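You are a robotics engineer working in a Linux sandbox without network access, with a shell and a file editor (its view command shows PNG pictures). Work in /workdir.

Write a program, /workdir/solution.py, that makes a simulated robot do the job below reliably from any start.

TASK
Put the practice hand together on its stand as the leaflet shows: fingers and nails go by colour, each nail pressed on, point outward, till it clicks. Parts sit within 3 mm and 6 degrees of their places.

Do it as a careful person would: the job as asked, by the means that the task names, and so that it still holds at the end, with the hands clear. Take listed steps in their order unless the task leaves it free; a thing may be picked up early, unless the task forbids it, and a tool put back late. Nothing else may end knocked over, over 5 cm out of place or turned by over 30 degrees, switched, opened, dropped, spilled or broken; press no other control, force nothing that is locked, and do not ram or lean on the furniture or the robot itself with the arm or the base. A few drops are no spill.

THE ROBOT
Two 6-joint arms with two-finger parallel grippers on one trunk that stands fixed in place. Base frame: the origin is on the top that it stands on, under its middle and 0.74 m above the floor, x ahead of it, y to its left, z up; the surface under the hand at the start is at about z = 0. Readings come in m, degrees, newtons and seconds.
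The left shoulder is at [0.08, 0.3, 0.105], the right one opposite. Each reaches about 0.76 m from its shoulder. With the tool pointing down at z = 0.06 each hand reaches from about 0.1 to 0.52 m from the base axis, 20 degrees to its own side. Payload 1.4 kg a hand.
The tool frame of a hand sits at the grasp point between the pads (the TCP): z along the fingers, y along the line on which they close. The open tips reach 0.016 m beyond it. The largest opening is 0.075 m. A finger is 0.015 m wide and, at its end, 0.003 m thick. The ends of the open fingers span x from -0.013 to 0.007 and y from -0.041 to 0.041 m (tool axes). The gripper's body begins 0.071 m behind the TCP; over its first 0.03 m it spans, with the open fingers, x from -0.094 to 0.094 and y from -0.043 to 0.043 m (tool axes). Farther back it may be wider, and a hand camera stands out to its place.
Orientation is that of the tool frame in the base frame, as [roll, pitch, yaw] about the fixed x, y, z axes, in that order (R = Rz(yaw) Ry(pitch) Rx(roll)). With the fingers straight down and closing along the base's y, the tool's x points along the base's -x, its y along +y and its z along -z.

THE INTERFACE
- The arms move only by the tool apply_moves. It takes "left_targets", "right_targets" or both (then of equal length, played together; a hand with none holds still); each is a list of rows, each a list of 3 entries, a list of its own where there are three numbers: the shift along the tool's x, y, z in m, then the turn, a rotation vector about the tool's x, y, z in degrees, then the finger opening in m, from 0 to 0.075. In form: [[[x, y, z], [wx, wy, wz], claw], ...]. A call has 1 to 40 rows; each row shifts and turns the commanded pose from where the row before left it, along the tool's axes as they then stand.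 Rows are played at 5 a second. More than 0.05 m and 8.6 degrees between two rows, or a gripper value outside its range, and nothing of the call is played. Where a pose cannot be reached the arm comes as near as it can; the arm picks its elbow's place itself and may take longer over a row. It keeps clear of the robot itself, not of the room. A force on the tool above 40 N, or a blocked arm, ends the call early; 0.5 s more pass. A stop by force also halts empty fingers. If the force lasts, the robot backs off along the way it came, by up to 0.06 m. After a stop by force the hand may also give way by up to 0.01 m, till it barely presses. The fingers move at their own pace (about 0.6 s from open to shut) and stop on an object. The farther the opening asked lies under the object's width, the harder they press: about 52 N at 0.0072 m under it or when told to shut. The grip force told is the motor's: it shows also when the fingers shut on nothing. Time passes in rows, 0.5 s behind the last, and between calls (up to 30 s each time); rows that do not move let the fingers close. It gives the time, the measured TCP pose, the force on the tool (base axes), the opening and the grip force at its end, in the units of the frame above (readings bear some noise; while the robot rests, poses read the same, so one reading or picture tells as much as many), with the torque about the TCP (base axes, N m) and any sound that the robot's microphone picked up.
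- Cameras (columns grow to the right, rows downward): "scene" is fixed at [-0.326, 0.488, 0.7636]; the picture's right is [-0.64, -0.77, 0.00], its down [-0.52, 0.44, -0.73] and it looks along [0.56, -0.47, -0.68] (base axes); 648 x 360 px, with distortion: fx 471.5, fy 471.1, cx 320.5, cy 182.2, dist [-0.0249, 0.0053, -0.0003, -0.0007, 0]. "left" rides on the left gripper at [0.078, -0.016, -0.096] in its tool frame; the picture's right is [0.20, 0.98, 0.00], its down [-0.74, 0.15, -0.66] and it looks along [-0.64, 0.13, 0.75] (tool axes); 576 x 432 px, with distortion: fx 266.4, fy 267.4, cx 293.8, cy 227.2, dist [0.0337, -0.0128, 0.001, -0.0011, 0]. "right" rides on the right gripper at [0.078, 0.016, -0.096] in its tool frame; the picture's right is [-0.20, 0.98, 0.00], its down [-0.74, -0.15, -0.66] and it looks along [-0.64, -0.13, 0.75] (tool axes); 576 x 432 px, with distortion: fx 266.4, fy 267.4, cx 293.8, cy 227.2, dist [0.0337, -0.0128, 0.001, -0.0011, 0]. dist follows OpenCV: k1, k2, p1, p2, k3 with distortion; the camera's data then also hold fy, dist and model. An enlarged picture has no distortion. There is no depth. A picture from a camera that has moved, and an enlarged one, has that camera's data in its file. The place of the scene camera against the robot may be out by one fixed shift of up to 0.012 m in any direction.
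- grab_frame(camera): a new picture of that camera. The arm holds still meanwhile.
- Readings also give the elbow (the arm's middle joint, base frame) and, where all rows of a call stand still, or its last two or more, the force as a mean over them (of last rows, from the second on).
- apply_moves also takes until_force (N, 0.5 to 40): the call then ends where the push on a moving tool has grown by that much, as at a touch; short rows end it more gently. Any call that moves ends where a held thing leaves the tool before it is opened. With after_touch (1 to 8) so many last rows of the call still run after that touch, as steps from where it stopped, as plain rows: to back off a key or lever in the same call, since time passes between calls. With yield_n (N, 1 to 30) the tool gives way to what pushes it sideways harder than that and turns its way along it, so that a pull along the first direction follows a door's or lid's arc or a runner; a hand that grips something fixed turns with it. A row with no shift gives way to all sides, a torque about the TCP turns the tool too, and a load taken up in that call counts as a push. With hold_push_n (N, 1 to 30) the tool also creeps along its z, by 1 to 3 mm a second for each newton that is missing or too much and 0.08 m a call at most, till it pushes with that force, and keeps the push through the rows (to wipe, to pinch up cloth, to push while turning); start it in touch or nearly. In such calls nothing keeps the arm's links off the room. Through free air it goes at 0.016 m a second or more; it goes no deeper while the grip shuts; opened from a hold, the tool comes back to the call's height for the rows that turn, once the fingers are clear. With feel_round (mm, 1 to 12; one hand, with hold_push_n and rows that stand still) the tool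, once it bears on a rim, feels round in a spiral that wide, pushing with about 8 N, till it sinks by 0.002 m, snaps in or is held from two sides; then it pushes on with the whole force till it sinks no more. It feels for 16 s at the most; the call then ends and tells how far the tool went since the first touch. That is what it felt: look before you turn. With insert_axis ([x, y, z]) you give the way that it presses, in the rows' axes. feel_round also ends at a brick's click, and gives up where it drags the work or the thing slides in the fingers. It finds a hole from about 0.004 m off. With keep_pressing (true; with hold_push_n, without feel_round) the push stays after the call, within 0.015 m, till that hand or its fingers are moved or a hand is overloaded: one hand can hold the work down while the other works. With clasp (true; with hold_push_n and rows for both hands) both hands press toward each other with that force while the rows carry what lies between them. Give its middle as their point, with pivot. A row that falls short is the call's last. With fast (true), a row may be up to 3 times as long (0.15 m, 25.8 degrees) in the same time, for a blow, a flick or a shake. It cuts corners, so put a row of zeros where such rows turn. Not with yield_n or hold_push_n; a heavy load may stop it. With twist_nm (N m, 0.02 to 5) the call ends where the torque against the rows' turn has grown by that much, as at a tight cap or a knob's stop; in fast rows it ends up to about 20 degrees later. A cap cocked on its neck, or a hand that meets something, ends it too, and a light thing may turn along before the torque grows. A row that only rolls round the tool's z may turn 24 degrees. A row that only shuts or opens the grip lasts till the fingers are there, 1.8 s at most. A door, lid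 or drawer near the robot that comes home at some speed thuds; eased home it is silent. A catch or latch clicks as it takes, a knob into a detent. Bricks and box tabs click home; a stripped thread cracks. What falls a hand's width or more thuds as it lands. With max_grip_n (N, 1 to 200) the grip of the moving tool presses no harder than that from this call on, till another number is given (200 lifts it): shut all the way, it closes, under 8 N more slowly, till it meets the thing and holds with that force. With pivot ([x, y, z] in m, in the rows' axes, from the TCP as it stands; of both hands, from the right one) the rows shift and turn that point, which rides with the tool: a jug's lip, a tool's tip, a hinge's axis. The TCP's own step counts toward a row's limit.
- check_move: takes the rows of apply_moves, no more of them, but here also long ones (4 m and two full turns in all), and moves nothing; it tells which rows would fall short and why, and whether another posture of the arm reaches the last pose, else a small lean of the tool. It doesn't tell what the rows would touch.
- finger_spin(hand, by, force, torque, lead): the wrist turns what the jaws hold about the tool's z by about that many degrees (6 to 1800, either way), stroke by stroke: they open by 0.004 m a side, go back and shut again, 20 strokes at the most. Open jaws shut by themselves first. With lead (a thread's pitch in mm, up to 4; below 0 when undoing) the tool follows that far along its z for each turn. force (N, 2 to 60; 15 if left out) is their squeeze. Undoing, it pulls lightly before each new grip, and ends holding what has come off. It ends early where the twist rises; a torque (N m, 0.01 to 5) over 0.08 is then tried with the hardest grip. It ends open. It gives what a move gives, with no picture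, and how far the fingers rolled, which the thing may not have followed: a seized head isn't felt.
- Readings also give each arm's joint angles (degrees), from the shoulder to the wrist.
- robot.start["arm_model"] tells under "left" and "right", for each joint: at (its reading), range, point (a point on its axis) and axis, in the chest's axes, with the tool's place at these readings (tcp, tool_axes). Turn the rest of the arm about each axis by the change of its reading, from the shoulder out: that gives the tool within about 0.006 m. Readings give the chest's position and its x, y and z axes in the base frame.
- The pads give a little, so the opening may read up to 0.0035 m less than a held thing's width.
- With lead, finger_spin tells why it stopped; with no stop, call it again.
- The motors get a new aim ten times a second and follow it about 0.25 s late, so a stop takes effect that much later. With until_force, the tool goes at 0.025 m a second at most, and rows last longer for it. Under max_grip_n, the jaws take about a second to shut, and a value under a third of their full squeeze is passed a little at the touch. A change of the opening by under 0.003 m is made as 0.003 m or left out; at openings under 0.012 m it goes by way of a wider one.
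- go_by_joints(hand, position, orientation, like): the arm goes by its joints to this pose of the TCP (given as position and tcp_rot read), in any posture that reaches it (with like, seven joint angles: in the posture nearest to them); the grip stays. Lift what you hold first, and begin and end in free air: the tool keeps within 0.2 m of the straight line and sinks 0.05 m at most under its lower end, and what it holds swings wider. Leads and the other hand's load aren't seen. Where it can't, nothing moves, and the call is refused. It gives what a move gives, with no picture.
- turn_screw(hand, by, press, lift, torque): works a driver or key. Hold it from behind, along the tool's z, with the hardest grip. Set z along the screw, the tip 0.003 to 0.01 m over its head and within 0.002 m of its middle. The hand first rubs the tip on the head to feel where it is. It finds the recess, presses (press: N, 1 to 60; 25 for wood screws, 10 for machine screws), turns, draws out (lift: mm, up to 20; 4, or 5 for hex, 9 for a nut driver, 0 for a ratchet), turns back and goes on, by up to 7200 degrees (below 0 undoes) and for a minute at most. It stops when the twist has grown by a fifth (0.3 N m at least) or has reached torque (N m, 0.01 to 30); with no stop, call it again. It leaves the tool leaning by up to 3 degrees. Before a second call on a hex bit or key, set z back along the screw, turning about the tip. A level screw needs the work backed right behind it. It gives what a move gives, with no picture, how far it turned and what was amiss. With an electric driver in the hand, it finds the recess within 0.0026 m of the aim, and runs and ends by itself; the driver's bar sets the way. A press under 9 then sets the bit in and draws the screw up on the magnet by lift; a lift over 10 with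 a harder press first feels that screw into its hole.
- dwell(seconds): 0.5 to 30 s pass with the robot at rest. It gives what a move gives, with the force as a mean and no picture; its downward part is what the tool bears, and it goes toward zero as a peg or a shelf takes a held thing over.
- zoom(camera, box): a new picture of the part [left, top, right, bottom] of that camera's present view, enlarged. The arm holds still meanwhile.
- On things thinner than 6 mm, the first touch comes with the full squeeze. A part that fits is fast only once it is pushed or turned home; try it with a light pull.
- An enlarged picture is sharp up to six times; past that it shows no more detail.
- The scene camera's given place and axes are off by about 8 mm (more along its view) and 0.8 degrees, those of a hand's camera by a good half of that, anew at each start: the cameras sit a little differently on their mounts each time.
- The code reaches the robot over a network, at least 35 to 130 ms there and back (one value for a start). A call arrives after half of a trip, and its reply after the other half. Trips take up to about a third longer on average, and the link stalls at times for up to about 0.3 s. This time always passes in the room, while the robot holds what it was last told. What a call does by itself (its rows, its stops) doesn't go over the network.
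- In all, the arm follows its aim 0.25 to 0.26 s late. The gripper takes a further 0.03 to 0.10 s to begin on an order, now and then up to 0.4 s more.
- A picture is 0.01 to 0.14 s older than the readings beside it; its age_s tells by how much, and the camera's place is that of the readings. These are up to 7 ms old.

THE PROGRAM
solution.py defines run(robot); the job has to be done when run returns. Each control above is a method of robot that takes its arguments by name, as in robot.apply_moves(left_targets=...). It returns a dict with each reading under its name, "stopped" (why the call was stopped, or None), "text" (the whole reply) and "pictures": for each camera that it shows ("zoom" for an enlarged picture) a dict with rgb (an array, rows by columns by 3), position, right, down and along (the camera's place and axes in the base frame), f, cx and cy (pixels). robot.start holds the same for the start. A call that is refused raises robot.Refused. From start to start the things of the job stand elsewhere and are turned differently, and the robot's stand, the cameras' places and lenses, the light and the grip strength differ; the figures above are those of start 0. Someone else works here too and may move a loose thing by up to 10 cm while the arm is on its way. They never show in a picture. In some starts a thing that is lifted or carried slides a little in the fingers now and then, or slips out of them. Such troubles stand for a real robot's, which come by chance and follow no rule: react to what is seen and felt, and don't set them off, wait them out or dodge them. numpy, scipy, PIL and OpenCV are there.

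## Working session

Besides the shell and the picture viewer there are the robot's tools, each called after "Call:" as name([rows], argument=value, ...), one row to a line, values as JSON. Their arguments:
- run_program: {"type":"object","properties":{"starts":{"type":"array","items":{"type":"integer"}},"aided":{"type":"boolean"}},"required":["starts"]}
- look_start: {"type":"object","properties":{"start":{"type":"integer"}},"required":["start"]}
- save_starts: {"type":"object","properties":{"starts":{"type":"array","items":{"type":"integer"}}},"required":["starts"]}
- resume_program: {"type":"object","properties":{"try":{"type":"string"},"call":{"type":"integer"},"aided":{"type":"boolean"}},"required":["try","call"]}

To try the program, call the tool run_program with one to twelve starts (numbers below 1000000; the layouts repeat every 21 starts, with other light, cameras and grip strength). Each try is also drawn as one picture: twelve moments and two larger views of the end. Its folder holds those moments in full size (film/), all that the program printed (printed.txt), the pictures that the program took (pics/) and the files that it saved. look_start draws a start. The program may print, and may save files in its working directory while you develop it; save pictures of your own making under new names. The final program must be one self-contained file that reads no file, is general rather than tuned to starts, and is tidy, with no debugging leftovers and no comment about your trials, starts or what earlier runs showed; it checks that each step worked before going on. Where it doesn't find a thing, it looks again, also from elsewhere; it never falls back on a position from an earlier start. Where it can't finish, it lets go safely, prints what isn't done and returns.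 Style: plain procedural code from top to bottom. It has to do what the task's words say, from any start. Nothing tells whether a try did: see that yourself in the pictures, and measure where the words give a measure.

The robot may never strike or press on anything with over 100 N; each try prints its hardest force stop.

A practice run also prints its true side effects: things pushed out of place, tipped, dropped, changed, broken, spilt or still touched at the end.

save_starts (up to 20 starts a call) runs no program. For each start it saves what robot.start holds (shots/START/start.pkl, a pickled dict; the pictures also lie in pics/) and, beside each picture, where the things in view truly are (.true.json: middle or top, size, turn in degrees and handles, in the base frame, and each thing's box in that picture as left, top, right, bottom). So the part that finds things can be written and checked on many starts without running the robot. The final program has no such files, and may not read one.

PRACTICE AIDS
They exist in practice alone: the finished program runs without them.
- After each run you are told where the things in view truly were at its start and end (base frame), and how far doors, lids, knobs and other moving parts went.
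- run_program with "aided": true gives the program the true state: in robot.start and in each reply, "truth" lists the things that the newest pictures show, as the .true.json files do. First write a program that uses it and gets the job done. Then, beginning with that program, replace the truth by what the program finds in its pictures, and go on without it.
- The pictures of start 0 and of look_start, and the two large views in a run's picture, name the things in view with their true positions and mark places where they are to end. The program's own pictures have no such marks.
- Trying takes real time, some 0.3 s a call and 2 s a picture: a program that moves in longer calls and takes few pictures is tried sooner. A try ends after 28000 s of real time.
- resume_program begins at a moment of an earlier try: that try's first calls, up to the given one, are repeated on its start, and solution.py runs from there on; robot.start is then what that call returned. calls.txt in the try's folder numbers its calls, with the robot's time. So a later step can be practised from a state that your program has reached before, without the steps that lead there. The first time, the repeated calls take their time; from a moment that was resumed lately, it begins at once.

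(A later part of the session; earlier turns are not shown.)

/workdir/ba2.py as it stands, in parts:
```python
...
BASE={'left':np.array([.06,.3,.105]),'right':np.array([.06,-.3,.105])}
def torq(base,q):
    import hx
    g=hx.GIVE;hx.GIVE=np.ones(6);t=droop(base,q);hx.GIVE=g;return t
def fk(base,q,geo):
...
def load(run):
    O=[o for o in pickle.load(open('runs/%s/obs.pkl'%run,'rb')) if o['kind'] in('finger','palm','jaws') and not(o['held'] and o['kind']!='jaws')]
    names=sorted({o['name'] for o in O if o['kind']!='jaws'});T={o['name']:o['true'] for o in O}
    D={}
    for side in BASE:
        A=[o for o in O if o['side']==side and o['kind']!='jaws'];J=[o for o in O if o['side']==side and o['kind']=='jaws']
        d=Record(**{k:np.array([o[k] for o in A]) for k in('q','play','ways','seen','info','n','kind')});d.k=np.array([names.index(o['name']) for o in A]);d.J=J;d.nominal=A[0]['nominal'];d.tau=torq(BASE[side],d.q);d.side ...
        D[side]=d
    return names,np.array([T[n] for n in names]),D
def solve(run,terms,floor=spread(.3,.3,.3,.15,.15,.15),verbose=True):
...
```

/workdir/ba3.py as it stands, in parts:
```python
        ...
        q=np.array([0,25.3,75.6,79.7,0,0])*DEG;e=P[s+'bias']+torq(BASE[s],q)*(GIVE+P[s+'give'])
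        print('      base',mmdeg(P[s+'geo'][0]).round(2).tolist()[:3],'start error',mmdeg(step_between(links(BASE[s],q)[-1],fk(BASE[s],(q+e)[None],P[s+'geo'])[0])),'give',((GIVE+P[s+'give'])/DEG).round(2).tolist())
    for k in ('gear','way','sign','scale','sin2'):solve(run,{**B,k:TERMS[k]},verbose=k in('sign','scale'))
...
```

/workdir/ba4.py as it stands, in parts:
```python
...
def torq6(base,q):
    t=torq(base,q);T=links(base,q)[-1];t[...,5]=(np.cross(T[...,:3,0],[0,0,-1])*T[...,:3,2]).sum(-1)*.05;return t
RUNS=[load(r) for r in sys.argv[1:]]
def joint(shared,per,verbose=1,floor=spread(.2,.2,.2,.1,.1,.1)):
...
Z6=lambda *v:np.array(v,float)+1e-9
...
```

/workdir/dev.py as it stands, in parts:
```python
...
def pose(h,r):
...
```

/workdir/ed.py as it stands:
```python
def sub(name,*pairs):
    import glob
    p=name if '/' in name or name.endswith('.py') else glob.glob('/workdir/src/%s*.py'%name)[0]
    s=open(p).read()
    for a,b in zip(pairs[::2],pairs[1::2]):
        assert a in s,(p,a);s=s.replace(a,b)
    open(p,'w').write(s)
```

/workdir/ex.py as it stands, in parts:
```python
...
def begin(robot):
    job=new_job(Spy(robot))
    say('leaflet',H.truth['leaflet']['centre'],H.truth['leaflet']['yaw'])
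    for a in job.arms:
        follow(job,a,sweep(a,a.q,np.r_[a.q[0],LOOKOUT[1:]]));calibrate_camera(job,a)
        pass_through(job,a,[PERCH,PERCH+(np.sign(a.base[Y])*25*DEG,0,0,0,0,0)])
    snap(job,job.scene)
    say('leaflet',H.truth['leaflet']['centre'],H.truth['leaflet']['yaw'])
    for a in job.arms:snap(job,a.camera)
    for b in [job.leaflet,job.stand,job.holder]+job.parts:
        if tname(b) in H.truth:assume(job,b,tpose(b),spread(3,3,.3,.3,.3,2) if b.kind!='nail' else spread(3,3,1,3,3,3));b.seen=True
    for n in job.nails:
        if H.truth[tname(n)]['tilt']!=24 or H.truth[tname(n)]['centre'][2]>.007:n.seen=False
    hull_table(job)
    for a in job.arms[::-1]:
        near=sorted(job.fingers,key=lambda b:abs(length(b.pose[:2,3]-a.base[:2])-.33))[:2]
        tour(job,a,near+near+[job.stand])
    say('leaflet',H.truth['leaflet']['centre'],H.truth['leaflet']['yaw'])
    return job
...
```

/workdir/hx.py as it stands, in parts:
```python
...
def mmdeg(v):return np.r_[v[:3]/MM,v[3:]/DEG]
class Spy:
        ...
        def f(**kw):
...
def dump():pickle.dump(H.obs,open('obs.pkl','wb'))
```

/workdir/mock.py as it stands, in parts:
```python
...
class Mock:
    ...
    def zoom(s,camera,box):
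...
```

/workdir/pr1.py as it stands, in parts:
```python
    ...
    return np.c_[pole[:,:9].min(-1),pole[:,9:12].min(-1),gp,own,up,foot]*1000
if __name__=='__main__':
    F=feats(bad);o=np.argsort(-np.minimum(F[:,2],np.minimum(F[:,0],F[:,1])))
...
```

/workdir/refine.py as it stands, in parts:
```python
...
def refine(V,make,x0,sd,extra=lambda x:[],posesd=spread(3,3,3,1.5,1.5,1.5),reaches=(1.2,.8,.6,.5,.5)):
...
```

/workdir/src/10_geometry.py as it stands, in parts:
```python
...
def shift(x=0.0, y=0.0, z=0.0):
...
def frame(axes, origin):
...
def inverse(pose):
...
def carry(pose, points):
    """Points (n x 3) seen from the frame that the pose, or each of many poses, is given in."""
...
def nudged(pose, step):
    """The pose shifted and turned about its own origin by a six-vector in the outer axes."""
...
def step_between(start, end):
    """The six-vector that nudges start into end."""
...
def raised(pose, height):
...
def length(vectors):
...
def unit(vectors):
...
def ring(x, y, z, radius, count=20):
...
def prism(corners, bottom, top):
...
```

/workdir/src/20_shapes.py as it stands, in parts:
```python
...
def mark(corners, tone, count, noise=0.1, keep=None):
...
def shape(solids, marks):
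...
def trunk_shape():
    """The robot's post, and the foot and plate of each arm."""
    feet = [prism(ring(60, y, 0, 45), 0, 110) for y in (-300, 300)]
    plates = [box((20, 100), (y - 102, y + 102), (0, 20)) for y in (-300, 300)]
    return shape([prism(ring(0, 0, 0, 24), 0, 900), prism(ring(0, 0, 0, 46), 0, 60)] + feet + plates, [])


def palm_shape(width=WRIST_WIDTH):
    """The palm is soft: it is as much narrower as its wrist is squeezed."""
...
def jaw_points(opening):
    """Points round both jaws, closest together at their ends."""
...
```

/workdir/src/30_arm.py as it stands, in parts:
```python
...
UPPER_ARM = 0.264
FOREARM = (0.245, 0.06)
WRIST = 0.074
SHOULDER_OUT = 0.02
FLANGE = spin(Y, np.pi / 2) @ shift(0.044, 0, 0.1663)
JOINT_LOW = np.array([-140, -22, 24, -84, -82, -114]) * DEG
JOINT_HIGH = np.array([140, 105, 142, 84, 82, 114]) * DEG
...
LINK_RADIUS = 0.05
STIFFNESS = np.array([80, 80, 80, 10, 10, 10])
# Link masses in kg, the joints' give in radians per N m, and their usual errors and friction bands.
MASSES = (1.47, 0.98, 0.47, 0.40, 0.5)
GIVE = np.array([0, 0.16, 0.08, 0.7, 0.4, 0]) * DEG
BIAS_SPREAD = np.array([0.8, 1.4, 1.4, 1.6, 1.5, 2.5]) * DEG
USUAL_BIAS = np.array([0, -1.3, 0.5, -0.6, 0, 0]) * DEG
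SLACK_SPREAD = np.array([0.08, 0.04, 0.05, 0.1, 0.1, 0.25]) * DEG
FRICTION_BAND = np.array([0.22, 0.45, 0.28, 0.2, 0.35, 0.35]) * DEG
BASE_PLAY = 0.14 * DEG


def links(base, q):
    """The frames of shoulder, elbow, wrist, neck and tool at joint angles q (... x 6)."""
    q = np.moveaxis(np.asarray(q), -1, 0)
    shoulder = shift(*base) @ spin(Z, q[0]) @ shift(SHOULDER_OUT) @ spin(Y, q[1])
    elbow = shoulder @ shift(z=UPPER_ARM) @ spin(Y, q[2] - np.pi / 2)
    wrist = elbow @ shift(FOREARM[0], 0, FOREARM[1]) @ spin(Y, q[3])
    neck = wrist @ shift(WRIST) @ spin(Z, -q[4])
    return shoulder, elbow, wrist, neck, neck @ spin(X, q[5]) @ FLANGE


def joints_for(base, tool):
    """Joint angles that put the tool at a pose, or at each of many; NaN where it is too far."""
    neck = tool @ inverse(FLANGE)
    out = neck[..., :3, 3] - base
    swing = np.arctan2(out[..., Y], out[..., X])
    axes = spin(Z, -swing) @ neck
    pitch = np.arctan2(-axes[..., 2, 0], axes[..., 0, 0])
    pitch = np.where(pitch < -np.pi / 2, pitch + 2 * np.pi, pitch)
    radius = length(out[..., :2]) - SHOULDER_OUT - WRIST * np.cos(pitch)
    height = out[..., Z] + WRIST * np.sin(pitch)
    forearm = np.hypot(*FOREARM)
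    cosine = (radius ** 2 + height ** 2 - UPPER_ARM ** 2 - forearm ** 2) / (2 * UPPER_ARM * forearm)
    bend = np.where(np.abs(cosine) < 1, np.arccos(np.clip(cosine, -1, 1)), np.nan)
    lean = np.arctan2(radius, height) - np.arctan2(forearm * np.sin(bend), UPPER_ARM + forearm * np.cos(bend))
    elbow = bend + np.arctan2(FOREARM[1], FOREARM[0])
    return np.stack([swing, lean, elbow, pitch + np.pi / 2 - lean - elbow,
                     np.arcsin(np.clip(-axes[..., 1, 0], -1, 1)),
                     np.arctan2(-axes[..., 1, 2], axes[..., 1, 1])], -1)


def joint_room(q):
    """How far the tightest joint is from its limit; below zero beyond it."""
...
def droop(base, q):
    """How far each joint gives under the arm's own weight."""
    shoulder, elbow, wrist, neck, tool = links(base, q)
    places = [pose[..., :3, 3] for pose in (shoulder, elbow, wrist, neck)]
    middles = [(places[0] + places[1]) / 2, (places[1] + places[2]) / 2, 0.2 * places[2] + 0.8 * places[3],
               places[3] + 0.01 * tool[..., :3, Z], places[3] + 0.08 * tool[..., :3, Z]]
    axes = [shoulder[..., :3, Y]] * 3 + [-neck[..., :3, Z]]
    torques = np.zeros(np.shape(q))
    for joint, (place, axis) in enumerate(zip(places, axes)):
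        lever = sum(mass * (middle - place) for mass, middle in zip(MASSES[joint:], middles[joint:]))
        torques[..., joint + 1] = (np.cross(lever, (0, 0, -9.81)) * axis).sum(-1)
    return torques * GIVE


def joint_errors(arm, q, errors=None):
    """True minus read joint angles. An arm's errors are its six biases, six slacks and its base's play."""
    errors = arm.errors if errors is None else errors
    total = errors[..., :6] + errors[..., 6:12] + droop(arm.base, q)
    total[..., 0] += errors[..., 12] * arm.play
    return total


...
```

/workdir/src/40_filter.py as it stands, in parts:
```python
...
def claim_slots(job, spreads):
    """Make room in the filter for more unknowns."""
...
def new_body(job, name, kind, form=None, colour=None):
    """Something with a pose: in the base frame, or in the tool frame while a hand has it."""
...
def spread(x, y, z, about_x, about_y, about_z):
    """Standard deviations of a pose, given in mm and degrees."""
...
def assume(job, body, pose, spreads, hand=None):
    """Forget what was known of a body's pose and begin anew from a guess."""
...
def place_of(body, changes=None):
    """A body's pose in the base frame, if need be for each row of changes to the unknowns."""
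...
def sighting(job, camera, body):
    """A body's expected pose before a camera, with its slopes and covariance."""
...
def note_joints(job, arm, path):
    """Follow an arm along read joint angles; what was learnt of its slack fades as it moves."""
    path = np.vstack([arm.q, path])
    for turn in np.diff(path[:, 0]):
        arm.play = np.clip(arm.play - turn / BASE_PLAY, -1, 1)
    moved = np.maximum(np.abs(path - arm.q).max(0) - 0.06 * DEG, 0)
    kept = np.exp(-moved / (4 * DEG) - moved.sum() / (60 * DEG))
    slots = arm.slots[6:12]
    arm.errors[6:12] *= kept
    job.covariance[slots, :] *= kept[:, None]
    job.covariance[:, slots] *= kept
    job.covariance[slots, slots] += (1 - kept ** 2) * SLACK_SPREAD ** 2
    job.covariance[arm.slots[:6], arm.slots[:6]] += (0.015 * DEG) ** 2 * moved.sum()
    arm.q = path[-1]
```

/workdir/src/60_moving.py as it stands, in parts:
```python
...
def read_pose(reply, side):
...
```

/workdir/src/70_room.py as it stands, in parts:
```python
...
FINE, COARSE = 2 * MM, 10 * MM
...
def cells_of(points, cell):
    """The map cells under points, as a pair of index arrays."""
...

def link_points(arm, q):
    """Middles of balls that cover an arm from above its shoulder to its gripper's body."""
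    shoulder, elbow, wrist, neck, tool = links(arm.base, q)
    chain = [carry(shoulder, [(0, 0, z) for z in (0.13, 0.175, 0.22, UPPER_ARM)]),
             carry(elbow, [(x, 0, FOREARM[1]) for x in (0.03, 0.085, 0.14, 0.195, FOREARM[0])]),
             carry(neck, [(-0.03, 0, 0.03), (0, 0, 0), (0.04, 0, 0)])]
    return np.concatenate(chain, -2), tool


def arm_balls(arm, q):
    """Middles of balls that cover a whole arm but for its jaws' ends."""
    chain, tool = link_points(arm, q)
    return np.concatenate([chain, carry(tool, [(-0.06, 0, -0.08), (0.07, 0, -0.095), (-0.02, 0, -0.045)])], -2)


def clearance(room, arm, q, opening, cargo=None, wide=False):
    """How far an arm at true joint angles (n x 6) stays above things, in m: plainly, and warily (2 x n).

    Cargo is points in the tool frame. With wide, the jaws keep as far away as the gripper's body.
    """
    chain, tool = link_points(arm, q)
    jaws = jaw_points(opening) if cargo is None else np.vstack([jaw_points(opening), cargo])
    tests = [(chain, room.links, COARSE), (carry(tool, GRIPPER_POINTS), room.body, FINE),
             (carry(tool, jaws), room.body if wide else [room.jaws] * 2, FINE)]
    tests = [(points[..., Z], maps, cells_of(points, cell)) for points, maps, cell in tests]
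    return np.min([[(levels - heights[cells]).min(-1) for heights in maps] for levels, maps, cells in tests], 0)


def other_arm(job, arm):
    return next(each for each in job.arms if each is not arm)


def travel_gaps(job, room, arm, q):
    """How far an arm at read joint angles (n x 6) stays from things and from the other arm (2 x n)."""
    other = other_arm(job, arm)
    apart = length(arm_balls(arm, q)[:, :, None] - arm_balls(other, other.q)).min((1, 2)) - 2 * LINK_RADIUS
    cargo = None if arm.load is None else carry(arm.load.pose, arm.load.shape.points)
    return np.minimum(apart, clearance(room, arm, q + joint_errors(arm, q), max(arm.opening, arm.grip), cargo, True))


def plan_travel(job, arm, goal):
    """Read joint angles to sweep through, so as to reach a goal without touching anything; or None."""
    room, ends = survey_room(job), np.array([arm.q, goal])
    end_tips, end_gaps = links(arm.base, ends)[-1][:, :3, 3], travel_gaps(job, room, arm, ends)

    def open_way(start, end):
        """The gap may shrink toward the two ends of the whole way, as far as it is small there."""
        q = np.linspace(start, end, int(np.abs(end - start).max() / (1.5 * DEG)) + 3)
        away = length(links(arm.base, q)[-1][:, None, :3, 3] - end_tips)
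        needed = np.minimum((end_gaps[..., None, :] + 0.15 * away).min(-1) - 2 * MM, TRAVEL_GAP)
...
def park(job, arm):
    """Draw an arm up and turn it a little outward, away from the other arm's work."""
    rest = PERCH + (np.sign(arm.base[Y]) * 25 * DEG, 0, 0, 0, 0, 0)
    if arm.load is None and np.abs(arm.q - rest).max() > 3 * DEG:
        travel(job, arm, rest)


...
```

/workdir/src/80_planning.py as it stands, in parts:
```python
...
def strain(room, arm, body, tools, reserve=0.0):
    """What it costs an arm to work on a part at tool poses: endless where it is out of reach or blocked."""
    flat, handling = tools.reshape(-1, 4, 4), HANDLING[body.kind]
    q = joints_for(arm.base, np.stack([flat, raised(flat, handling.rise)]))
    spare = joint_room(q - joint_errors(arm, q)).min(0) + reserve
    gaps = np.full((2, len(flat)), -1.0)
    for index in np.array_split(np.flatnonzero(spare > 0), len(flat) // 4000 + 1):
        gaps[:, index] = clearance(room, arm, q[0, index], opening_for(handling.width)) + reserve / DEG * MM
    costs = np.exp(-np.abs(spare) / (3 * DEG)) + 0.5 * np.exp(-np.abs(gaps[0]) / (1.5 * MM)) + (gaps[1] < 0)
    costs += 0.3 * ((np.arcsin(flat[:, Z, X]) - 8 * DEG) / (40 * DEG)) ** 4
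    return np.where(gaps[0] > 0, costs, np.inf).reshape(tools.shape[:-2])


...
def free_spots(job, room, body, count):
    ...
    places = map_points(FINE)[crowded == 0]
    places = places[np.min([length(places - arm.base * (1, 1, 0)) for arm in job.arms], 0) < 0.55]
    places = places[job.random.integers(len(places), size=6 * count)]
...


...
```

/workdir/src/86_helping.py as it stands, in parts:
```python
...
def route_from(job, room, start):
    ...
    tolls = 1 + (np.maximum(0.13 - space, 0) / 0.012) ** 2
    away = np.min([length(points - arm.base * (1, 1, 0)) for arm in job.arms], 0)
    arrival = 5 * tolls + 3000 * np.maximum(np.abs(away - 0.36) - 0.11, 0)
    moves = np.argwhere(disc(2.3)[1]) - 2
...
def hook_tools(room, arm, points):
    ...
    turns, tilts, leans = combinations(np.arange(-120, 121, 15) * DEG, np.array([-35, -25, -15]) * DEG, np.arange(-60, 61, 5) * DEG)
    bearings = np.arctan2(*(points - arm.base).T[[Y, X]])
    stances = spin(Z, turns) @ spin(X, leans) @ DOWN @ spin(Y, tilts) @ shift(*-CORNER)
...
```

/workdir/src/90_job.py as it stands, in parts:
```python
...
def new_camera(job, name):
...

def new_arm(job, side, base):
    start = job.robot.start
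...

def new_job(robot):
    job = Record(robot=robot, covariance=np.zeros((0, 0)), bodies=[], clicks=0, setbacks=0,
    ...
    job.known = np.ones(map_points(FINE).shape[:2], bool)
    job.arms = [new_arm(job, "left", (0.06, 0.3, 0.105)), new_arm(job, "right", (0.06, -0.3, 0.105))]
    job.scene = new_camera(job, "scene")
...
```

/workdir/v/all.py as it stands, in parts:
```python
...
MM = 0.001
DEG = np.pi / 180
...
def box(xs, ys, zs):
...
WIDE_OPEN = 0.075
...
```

```bash
cd /workdir && python3 - <<'E'
from ed import sub
import re
sub('30','''# Link masses in kg, the joints' give in radians per N m, and their usual errors and friction bands.
MASSES = (1.47, 0.98, 0.47, 0.40, 0.5)
GIVE = np.array([0, 0.16, 0.08, 0.7, 0.4, 0]) * DEG
BIAS_SPREAD = np.array([0.8, 1.4, 1.4, 1.6, 1.5, 2.5]) * DEG
USUAL_BIAS = np.array([0, -1.3, 0.5, -0.6, 0, 0]) * DEG
SLACK_SPREAD = np.array([0.08, 0.04, 0.05, 0.1, 0.1, 0.25]) * DEG
FRICTION_BAND = np.array([0.22, 0.45, 0.28, 0.2, 0.35, 0.35]) * DEG
BASE_PLAY = 0.14 * DEG
''','''MASSES = (1.47, 0.98, 0.47, 0.40, 0.5)
# By joint: its give per N m of load, the play that the load takes up, the play that it trails by,
# the band in which friction holds it, and the spread of its fixed and of its passing error.
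GIVE = np.array([0, 0.05, 0, 0.37, 0.38, 0]) * DEG
LOADED_PLAY = np.array([0, 0, 0, 0.1, 0.12, 0]) * DEG
TRAILING_PLAY = np.array([0.17, 0.03, 0.02, 0.02, 0.05, 0.03]) * DEG
FRICTION_BAND = np.array([0.22, 0.45, 0.28, 0.2, 0.35, 0.35]) * DEG
BIAS_SPREAD = np.array([0.7, 0.8, 0.9, 2.5, 1.8, 2.5]) * DEG
SLACK_SPREAD = np.array([0.06, 0.04, 0.05, 0.1, 0.1, 0.2]) * DEG
USUAL_FOOTING = np.array([0, 0, -1.2 * MM, 0, -0.74 * DEG, 0])
FOOTING_SPREAD = np.array([15 * MM, 2.5 * MM, 3 * MM, 0.4 * DEG, 0.4 * DEG, 0])
''',"shoulder = shift(*base) @ spin","shoulder = base @ spin","""    neck = tool @ inverse(FLANGE)
    out = neck[..., :3, 3] - base
""","""    neck = inverse(base) @ tool @ inverse(FLANGE)
    out = neck[..., :3, 3]
""","    return torques * GIVE\n","    return GIVE * torques + LOADED_PLAY * np.tanh(torques / 0.05)\n")
s=open('src/30_arm.py').read();i=s.index('def joint_errors')
s=s[:i]+'''def joint_errors(arm, q, errors):
    """True minus read joint angles. An arm's errors are six biases, six slacks and a nudge of its base."""
    return errors[..., :6] + errors[..., 6:12] + droop(arm.base, q) + TRAILING_PLAY * arm.play


def true_links(arm, q, errors=None):
    """Where an arm's links truly are when its joints read q."""
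    errors = arm.errors if errors is None else errors
    return links(nudged(arm.base, errors[..., 12:]), q + joint_errors(arm, q, errors))


def tool_pose(arm, errors=None):
    return true_links(arm, arm.q, errors)[-1]


def readings_for(arm, tool):
    """What the joints have to read for the tool truly to be at a pose."""
    q = joints_for(nudged(arm.base, arm.errors[12:]), tool)
    return q - joint_errors(arm, q, arm.errors)
'''
open('src/30_arm.py','w').write(s)
sub('40',"""    for turn in np.diff(path[:, 0]):
        arm.play = np.clip(arm.play - turn / BASE_PLAY, -1, 1)""","""    for turns in np.diff(path, axis=0):
        arm.play = np.clip(arm.play - turns / (0.15 * DEG), -1, 1)""")
sub('20','''    """The robot's post, and the foot and plate of each arm."""
    feet = [prism(ring(60, y, 0, 45), 0, 110) for y in (-300, 300)]''','''    """The robot's post with the space behind it, and the foot and plate of each arm."""
    post = [prism(ring(0, 0, 0, 24), 0, 900), prism(ring(0, 0, 0, 46), 0, 60), box((-300, -90), (-200, 200), (0, 900))]
    feet = [prism(ring(60, y, 0, 45), 0, 110) for y in (-300, 300)]''',"shape([prism(ring(0, 0, 0, 24), 0, 900), prism(ring(0, 0, 0, 46), 0, 60)] + feet + plates, [])","shape(post + feet + plates, [])")
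s=open('src/70_room.py').read();i=s.index('def link_points');j=s.index('def plan_travel')
s=s[:i]+'''def arm_balls(arm, q):
    """Middles of balls that cover an arm at read joint angles, and its tool's pose.

    Of the balls, the first three lie next to the shoulder and the last three cover the gripper.
    """
    shoulder, elbow, _, neck, tool = true_links(arm, q)
    balls = [carry(shoulder, [(0, 0, z) for z in np.linspace(0, UPPER_ARM, 7)]),
             carry(elbow, [(x, 0, FOREARM[1]) for x in np.linspace(0.03, FOREARM[0], 5)]),
             carry(neck, [(-0.03, 0, 0.03), (0, 0, 0), (0.04, 0, 0)]),
             carry(tool, [(-0.06, 0, -0.08), (0.07, 0, -0.095), (-0.02, 0, -0.045)])]
    return np.concatenate(balls, -2), tool


def clearance(room, arm, q, opening, cargo=None, wide=False):
    """How far an arm at read joint angles (n x 6) stays from things and itself: plainly, and warily (2 x n).

    Cargo is points in the tool frame. With wide, the jaws keep as far away as the gripper's body.
    """
    balls, tool = arm_balls(arm, q)
    jaws = jaw_points(opening) if cargo is None else np.vstack([jaw_points(opening), cargo])
    tests = [(balls[:, 3:-3], room.links, COARSE), (carry(tool, GRIPPER_POINTS), room.body, FINE),
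             (carry(tool, jaws), room.body if wide else [room.jaws] * 2, FINE)]
    tests = [(points[..., Z], maps, cells_of(points, cell)) for points, maps, cell in tests]
    gaps = np.min([[(levels - heights[cells]).min(-1) for heights in maps] for levels, maps, cells in tests], 0)
    from_upper_arm = length(balls[:, -3:, None] - balls[:, None, :5]).min((1, 2)) - 1.8 * LINK_RADIUS
    from_other_shoulder = length((balls - arm.foot * (1, -1, 1))[..., :2]).min(-1) - 2.7 * LINK_RADIUS
    return np.minimum(gaps, np.minimum(from_upper_arm, from_other_shoulder))


def other_arm(job, arm):
    return next(each for each in job.arms if each is not arm)


def travel_gaps(job, room, arm, q):
    """How far an arm at read joint angles (n x 6) stays from things and from the other arm (2 x n)."""
    other = other_arm(job, arm)
    apart = length(arm_balls(arm, q)[0][:, :, None] - arm_balls(other, other.q)[0]).min((1, 2)) - 2.6 * LINK_RADIUS
    cargo = None if arm.load is None else carry(arm.load.pose, arm.load.shape.points)
    return np.minimum(apart, clearance(room, arm, q, max(arm.opening, arm.grip), cargo, True))


'''+s[j:]
s=s.replace("np.sign(arm.base[Y])","np.sign(arm.foot[Y])")
open('src/70_room.py','w').write(s)
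sub('80',"""    q = joints_for(arm.base, np.stack([flat, raised(flat, handling.rise)]))
    spare = joint_room(q - joint_errors(arm, q)).min(0) + reserve""","""    q = readings_for(arm, np.stack([flat, raised(flat, handling.rise)]))
    spare = joint_room(q).min(0) + reserve""","places - arm.base * (1, 1, 0)","places - arm.foot")
sub('86',"points - arm.base * (1, 1, 0)","points - arm.foot","(points - arm.base)","(points - arm.foot)")
s=open('src/90_job.py').read();i=s.index('def new_arm');j=s.index('def new_job')
s=s[:i]+'''def new_arm(job, side, foot):
    start = job.robot.start
    read, base = read_pose(start, side), shift(*foot, SHOULDER_HEIGHT)
    opening = float(np.clip(start[side + "_opening"], 0, WIDE_OPEN))
    q = joints_for(base, read)
    arm = Record(side=side, foot=np.r_[foot, 0], base=base, q=q, aim=q, lags=np.outer((-1, 1), FRICTION_BAND),
                 play=np.zeros(6), errors=np.r_[np.zeros(12), USUAL_FOOTING], opening=opening, grip=opening,
                 slots=claim_slots(job, np.r_[BIAS_SPREAD, SLACK_SPREAD, FOOTING_SPREAD]), load=None, width=0.0, misses=0)
    arm.jaws = new_body(job, side + " jaws", "jaws")
    assume(job, arm.jaws, np.eye(4), np.zeros(6), arm)
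    arm.camera = new_camera(job, side)
    arm.camera.nominal = inverse(read) @ arm.camera.nominal
    assume(job, arm.camera, arm.camera.nominal, spread(5, 5, 5, 0.4, 0.4, 0.4), arm)
    return arm


'''+s[j:]
s=s.replace('(0.06, 0.3, 0.105)','(0.06, 0.3)').replace('(0.06, -0.3, 0.105)','(0.06, -0.3)')
open('src/90_job.py','w').write(s)
sub('30',"SHOULDER_OUT = 0.02\n","SHOULDER_OUT = 0.02\nSHOULDER_HEIGHT = 0.105\n")
for f in('ex.py','off.py'):
    s=open(f).read().replace('a.base[Y]','a.foot[Y]').replace('a.base[:2]','a.foot[:2]');open(f,'w').write(s)
E
cat > rp1.py <<'E'
"replay recorded sightings through the filter"
from hx import *
import hx
def replay(run,anchor=None,quiet=False):
    n=int(run.split('start')[1]);O=pickle.load(open('runs/%s/obs.pkl'%run,'rb'));start=pickle.load(open('shots/%d/start.pkl'%n,'rb'))
    job=new_job(Record(start=start));by={b.name:b for b in job.bodies};E=[]
    if anchor:anchor(job)
    for o in O:
        a=job.arms[o['side']=='right'];b=by[o['name']];hx._note(job,a,[o['q']]);a.play=-o['ways']
        if b.pose is None:assume(job,b,o['true'],spread(10,10,.2,.15,.15,4))
        e,_,P=sighting(job,a.camera,b);d=step_between(e,o['seen']);S=P+np.linalg.inv(o['info']);u=unit(e[:3,3])
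        E.append((o['side'],o['kind'],np.sqrt(d@np.linalg.solve(S,d)),length(d[:3]-u*(d[:3]@u))*1000,d[:3]@u*1000,o['n']))
        hx._learn(job,a.camera,b,o['seen'],o['info']);o['cam']=place_of(a.camera)
    for a in job.arms:
        a.q=joints_for(a.base,read_pose(start,a.side));a.play*=0;a.errors[6:12]=0
        R=np.array([e[2:5] for e in E if e[0]==a.side and e[1]!='jaws'])
        if not quiet:print(run,a.side,'surprise %.1f/%.1f lateral %.2f/%.2f first10 %.2f depth %.2f+-%.2f'%(np.median(R[10:,0]),np.percentile(R[10:,0],95),np.median(R[10:,1]),np.percentile(R[10:,1],90),np.median(R[:10,1]),R[10:,2].mean(),R[10:,2].std()),'start error',mmdeg(step_between(read_pose(start,a.side),tool_pose(a))))
    return job,O
if __name__=='__main__':
    for run in sys.argv[1:]:
        job,O=replay(run);print('   ',[mmdeg(step_between(o['true'],{b.name:b for b in job.bodies}[n].pose))[[0,1,2,5]].round(1).tolist() for n,o in {o['name']:o for o in O if o['kind']!='jaws'}.items()])
E
python3 rp1.py 031_start19 031_start1 031_start20
```

```text
031_start19 left surprise 1.7/3.2 lateral 0.69/1.66 first10 1.81 depth -0.67+-1.25 start error [ 0.3 -0.6 -0.6 -0.1 -1.3 -0.3]
031_start19 right surprise 2.1/3.7 lateral 0.66/1.48 first10 2.26 depth -0.66+-1.17 start error [-0.8  1.6  0.6 -1.   4.  -2.8]
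    [[-0.7, 0.5, -0.1, 0.4], [-0.5, 0.6, 0.1, -0.2], [-0.1, 0.0, -0.4, -0.7], [-0.1, -0.4, 0.2, -0.3], [-0.9, 0.9, -0.0, -0.5], [-2.0, 0.4, -0.1, -0.5], [-1.3, 0.0, 0.3, -0.3]]
031_start1 left surprise 2.3/3.9 lateral 1.25/2.43 first10 2.60 depth -0.50+-1.26 start error [-0.9  2.3 -1.9  2.1 -2.7 -0.4]
031_start1 right surprise 1.7/3.7 lateral 0.70/1.37 first10 2.08 depth -0.41+-1.21 start error [1.4 1.4 0.3 0.4 1.2 1.9]
    [[0.4, 1.7, 0.2, 0.4], [0.3, 0.3, -0.1, 0.6], [2.5, 4.6, -0.1, -0.1], [-0.3, 1.0, 0.3, -0.0], [-0.4, 3.6, 0.3, -0.3], [-0.2, 0.7, 0.1, 0.7], [-0.4, 1.1, -0.6, 0.4]]
031_start20 left surprise 1.7/3.0 lateral 0.64/1.66 first10 2.52 depth -0.37+-0.92 start error [-1.6  1.  -0.2  0.6 -1.4  1.7]
031_start20 right surprise 2.0/3.3 lateral 0.77/1.62 first10 2.13 depth -0.56+-0.94 start error [ 2.2  3.5 -1.5 -0.1 -2.6 -3.7]
    [[-0.4, 1.0, 0.0, 0.5], [1.1, 2.3, 0.1, 0.6], [2.8, 1.6, -0.4, 0.7], [0.1, 0.9, 0.1, 0.6], [-1.6, 1.8, 0.1, 0.1], [1.0, 1.7, 0.2, 0.8], [1.8, 1.3, -0.2, 0.2]]
```

```bash
cd /workdir && ls runs/031_start19/pics | sed -n 7,12p; cat runs/031_start19/pics/$(ls runs/031_start19/pics | grep json | sed -n 20p); cat m_palm2.py | head -30; python3 - <<'E'
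import json,glob
for o in json.load(open(glob.glob('shots/19/pics/000_scene.true.json')[0]))['things']:print(o['name'],o['size'])
E
```

```text
003_zoom.json
003_zoom.png
005_zoom.json
005_zoom.png
008_zoom.json
008_zoom.png
{"position": [0.28, -0.042, 0.1926], "right": [-0.9487, 0.1732, 0.2645], "down": [0.2633, 0.8958, 0.3581], "along": [-0.175, 0.4094, -0.8954], "f": 1246.7, "cx": -75.8, "cy": 564.1, "age_s": 0.025}from lab import *
V,X,T0=pickle.load(open('v/palm.pkl','rb'))
def circle(c,r,n=24):
    a=np.arange(n)*2*np.pi/n;return c+r*np.c_[np.cos(a),np.sin(a),a*0],np.c_[-np.sin(a),np.cos(a),a*0]
def fitcircle(c,r,keep=None,fixz=False):
    x=np.r_[c,r]
    for reach in (4,3,2,2):
        obs=[]
        for v in V:
            P,D=circle(x[:3]/1e3,x[3]/1e3);uv,n=pn(v,carry(T0,P),D@T0[:3,:3].T);d,w=edges(v.img,uv,n,reach)
            k=(w>.04)&(uv>5).all(1)&(uv<[570,426]).all(1)
            if keep is not None:k&=keep(P,carry(inv(T0),v.T[:3,3]))
            obs.append((v,k,uv+n*d[:,None],n))
        f=lambda x:np.concatenate([(((project(v,carry(T0,circle(x[:3]/1e3,x[3]/1e3)[0]))-e)*n).sum(1))[k]/.3 for v,k,e,n in obs])
        x=gn(f,x,4,1e-3)
    return x,np.median(np.abs(f(x)))*.3
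for p in carry(inv(T0),X)*1e3:print('dot',*fitcircle(p,4.1))
for p in ([7.3,-16.3,21],[7.3,21.8,21]):print('hole',*fitcircle(np.array(p),4.6))
for p in ([-37.3,7.3,18],[-24.3,56.3,18],[-1.7,63,19],[19.7,60,19],[39,48.7,18]):
    p=np.array(p)
    print('sock',*fitcircle(p,6.5,lambda P,C:((P-p/1e3)[:,:2]@(C[:2]-p[:2]/1e3)>0)&((P-p/1e3)[:,:2]@(p[:2]-[5,-10])<.1)))
for v in V:print((carry(inv(T0),v.T[:3,3])*1e3).round(0),end=' ')
box=(-.055,.052,-.005,.078)
mont([grid(ortho(V[i],T0,.0195,box,.00012),box,.00012,.005) for i in (4,5,8,9)],'v/a.png',2,890)
hand stand [0.215, 0.253, 0.029]
practice palm [0.103, 0.151, 0.021]
red ball thumb [0.019, 0.063, 0.016]
yellow ball finger [0.017, 0.083, 0.016]
green ball finger [0.018, 0.092, 0.016]
blue ball finger [0.017, 0.085, 0.016]
purple ball finger [0.016, 0.069, 0.016]
red almond nail [0.016, 0.028, 0.012]
yellow almond nail [0.016, 0.028, 0.012]
green almond nail [0.016, 0.028, 0.012]
blue almond nail [0.016, 0.028, 0.012]
purple almond nail [0.016, 0.028, 0.012]
tip holder [0.22, 0.044, 0.02]
leaflet [0.42, 0.193, 0.265]
tall glass [0.064, 0.062, 0.15]
```

```bash
cd /workdir && python3 - <<'E'
from ed import sub
s=open('ba2.py').read()
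s=s.replace("t=droop(base,q);hx.GIVE=g;return t","l=hx.LOADED_PLAY;hx.LOADED_PLAY=0*l;t=droop(shift(*base),q);hx.GIVE=g;hx.LOADED_PLAY=l;return t")
open('ba2.py','w').write(s)
sub('ba4.py',"T=links(base,q)[-1]","T=links(shift(*base),q)[-1]","d.r=r;","d.cam=cam;d.obj=nudged(RUNS[i][1],G('obj%d'%i))[d.k];d.E=E;d.r=r;")
E
cat > ba6.py <<'E'
from ba4 import *
import json
G=np.full((6,6),1e-9);G[0]=spread(1e-6,1e-6,3,1e-6,1,1e-6)
S2=dict(S,geo=G,give=Z6(0,.3,.3,1,1,0)*DEG,sign=Z6(0,0,0,.2,.2,.2)*DEG,shape=np.tile(spread(1e-6,1e-6,1,1e-6,1e-6,1e-6),(2,1)))
arms=joint(S2,dict(base=spread(15,3,3,.5,.5,1e-6),sin2=np.full(6,.15*DEG),cos2=np.full(6,.15*DEG)),0);V=[]
for key,i,s,d in arms:
    J=[(f,json.load(open(f))) for f in glob.glob('runs/%s/pics/*zoom.json'%sys.argv[1+i])];pos=np.array([j['position'] for f,j in J])
    for k in range(len(d.q)):
        if (d.w[k]**2).sum()>25:continue
        p=(links(shift(*BASE[s]),d.q[k])[-1]@d.nominal)[:3,3];m=length(pos-p).argmin();f,j=J[m];assert length(pos[m]-p)<.0005
        V.append(dict(file=f[:-4]+'png',focal=j['f'],centre=np.array([j['cx'],j['cy']]),size=np.array([576,432]),pose=d.cam[k],name=RUNS[i][0][d.k[k]],rel=inverse(d.cam[k])@d.obj[k]))
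pickle.dump(V,open('v/views31.pkl','wb'));print(len(V))
E
python3 ba6.py 031_start19 031_start1 031_start20
cat > r2.py <<'E'
from refine import *
def views(kind,step=1):
    V=[Record(**d) for d in pickle.load(open('v/views31.pkl','rb')) if kind in d['name']][::step]
    for v in V:v.image=cv2.GaussianBlur(cv2.imread(v.file)[:,:,::-1].astype(np.float32)/255,(0,0),.7);v.rel0=v.rel.copy()
    return V
def report(V):d=np.array([step_between(v.rel0,v.rel) for v in V]);print('moved',mmdeg(d.mean(0)).round(2).tolist(),mmdeg(d.std(0)).round(2).tolist())
np.set_printoptions(precision=2)
SD=spread(.5,.5,.5,.2,.2,.2)
if sys.argv[1]=='palm':
    V=views('palm');print(len(V))
    def make(x,name,fast=False):
        M=[mark(ring(*x[3*i:3*i+3],x[15]),c,16) for i,c in enumerate(COLOURS)]+[mark(ring(0,s*x[16],x[17+(s>0)],x[19]),'dark',16,.2) for s in(-1,1)]
        return Record(marks=M,solids=palm_shape().solids if not fast else None)
    x0=np.r_[np.ravel([DOTS[c] for c in COLOURS]),4.06,19.05,20.8,20.8,4.68]
    x,shp=refine(V,make,x0,np.full(len(x0),1.5),posesd=SD,reaches=(1.5,1,.6,.5));print(x[:15].reshape(5,3),x[15:],(x-x0)[:15].reshape(5,3));report(V)
else:
    V=views('finger',2);print(len(V))
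    ZS=np.array([0,.08,.25,.5,.7,.85,.95,1]);ZB=np.array([0,2,5,8,10,11.9,13.9,15.2,15.9])
    def make(x,name,fast=False):
        i=COLOURS.index(name.split()[0]);slot=x[i];wb=x[5+i];ws,top,bed,sw,sl,wt,tipl=x[10:17];ins=x[17:25];tin=x[25:33];rad=x[33:42];nose=x[42:46]
        sec=lambda y,w,t,I:[(s*(w/2-d),y,t*z) for z,d in zip(ZS,I) for s in(-1,1)]
        ball=np.vstack([ring(0,0,z*x[46]/15.9,r,24) for z,r in zip(ZB,rad)])
        body=sec(16,wb,top,ins)+sec(slot-10.5,ws,top,ins)
        tip=[c for y,w in ((slot-10.5,wt),(slot+3,nose[0]),(slot+7,nose[1]),(slot+9.5,nose[2]),(slot+tipl,nose[3])) for c in sec(y,w,bed,tin)]
        M=[mark(ball,name.split()[0],32,.15,lambda at:at[:,Y]<3.5*MM),mark(box((-sw,sw),(slot-sl,slot+sl),(x[47],)),'dark',28),
           mark(body,'skin',40,.25,lambda at:np.abs(at[:,Y]/MM-(slot+5.5)/2)<(slot-30)/2),mark(tip,'skin',40,.25,lambda at:at[:,Y]>(slot-9)*MM)]
        return Record(marks=M) if fast else shape([ball,box((-4.1,4.1),(4,14),(0,12)),body,tip],M)
    x0=np.r_[45.6,65.5,74.9,67.9,51.5,17.6,17.1,17.2,17.1,16,16.7,16.3,9,2,4.72,16,11.3,[2.5,1,.2,0,.45,1.8,3.3,4.5],[2.2,1.4,.55,0,0,0,0,1.9],[3.5,5.5,6,6.25,6.35,6.15,5.3,3.2,.5],16.2,14.9,12.3,4.8,15.9,9]
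    sd=np.r_[[1]*17,[.7]*16,[.5]*9,[1]*4,1,1]
    x,shp=refine(V,make,x0,sd,lambda x:[x[20]*20,x[28]*20],posesd=SD,reaches=(1.2,.8,.5))
    print(x[:5],x[5:10],x[10:17],x[17:25],x[25:33],x[33:42],x[42:],sep='\n');report(V)
E
(python3 r2.py palm > v/p.txt 2>&1 &) ; time python3 r2.py finger; cat v/p.txt
```

```text
Traceback (most recent call last):
  File "/workdir/r2.py", line 10, in <module>
    V=views('palm');print(len(V))
  File "/workdir/r2.py", line 3, in views
    V=[Record(**d) for d in pickle.load(open('v/views31.pkl','rb')) if kind in d['name']][::step]
                                        ~~~~^^^^^^^^^^^^^^^^^^^^^^
FileNotFoundError: [Errno 2] No such file or directory: 'v/views31.pkl'Traceback (most recent call last):
  File "/workdir/ba6.py", line 5, in <module>
    arms=joint(S2,dict(base=spread(15,3,3,.5,.5,1e-6),sin2=np.full(6,.15*DEG),cos2=np.full(6,.15*DEG)),0);V=[]
  File "/workdir/ba4.py", line 30, in joint
    r=errs(x,key,i,s,d,True);cost+=d.rho;cols=np.concatenate([np.arange(n)[sl] for k,(sl,v) in idx.items() if k in shared or k.startswith(key) or k=='obj%d'%i]);cols=cols[np.concatenate([v.ravel() for k,(sl,v) in idx.items() if k in shared or k.startswith(key) or k=='obj%d'%i])>1e-7]
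  File "/workdir/ba4.py", line 19, in errs
    e[:,0]+=(BASE_PLAY+g('play',1)[0])*d.play
             ^^^^^^^^^
NameError: name 'BASE_PLAY' is not defined
Traceback (most recent call last):
  File "/workdir/r2.py", line 17, in <module>
    V=views('finger',2);print(len(V))
  File "/workdir/r2.py", line 3, in views
    V=[Record(**d) for d in pickle.load(open('v/views31.pkl','rb')) if kind in d['name']][::step]
                                        ~~~~^^^^^^^^^^^^^^^^^^^^^^
FileNotFoundError: [Errno 2] No such file or directory: 'v/views31.pkl'

real	0m0.712s
user	0m0.651s
sys	0m0.056s
```

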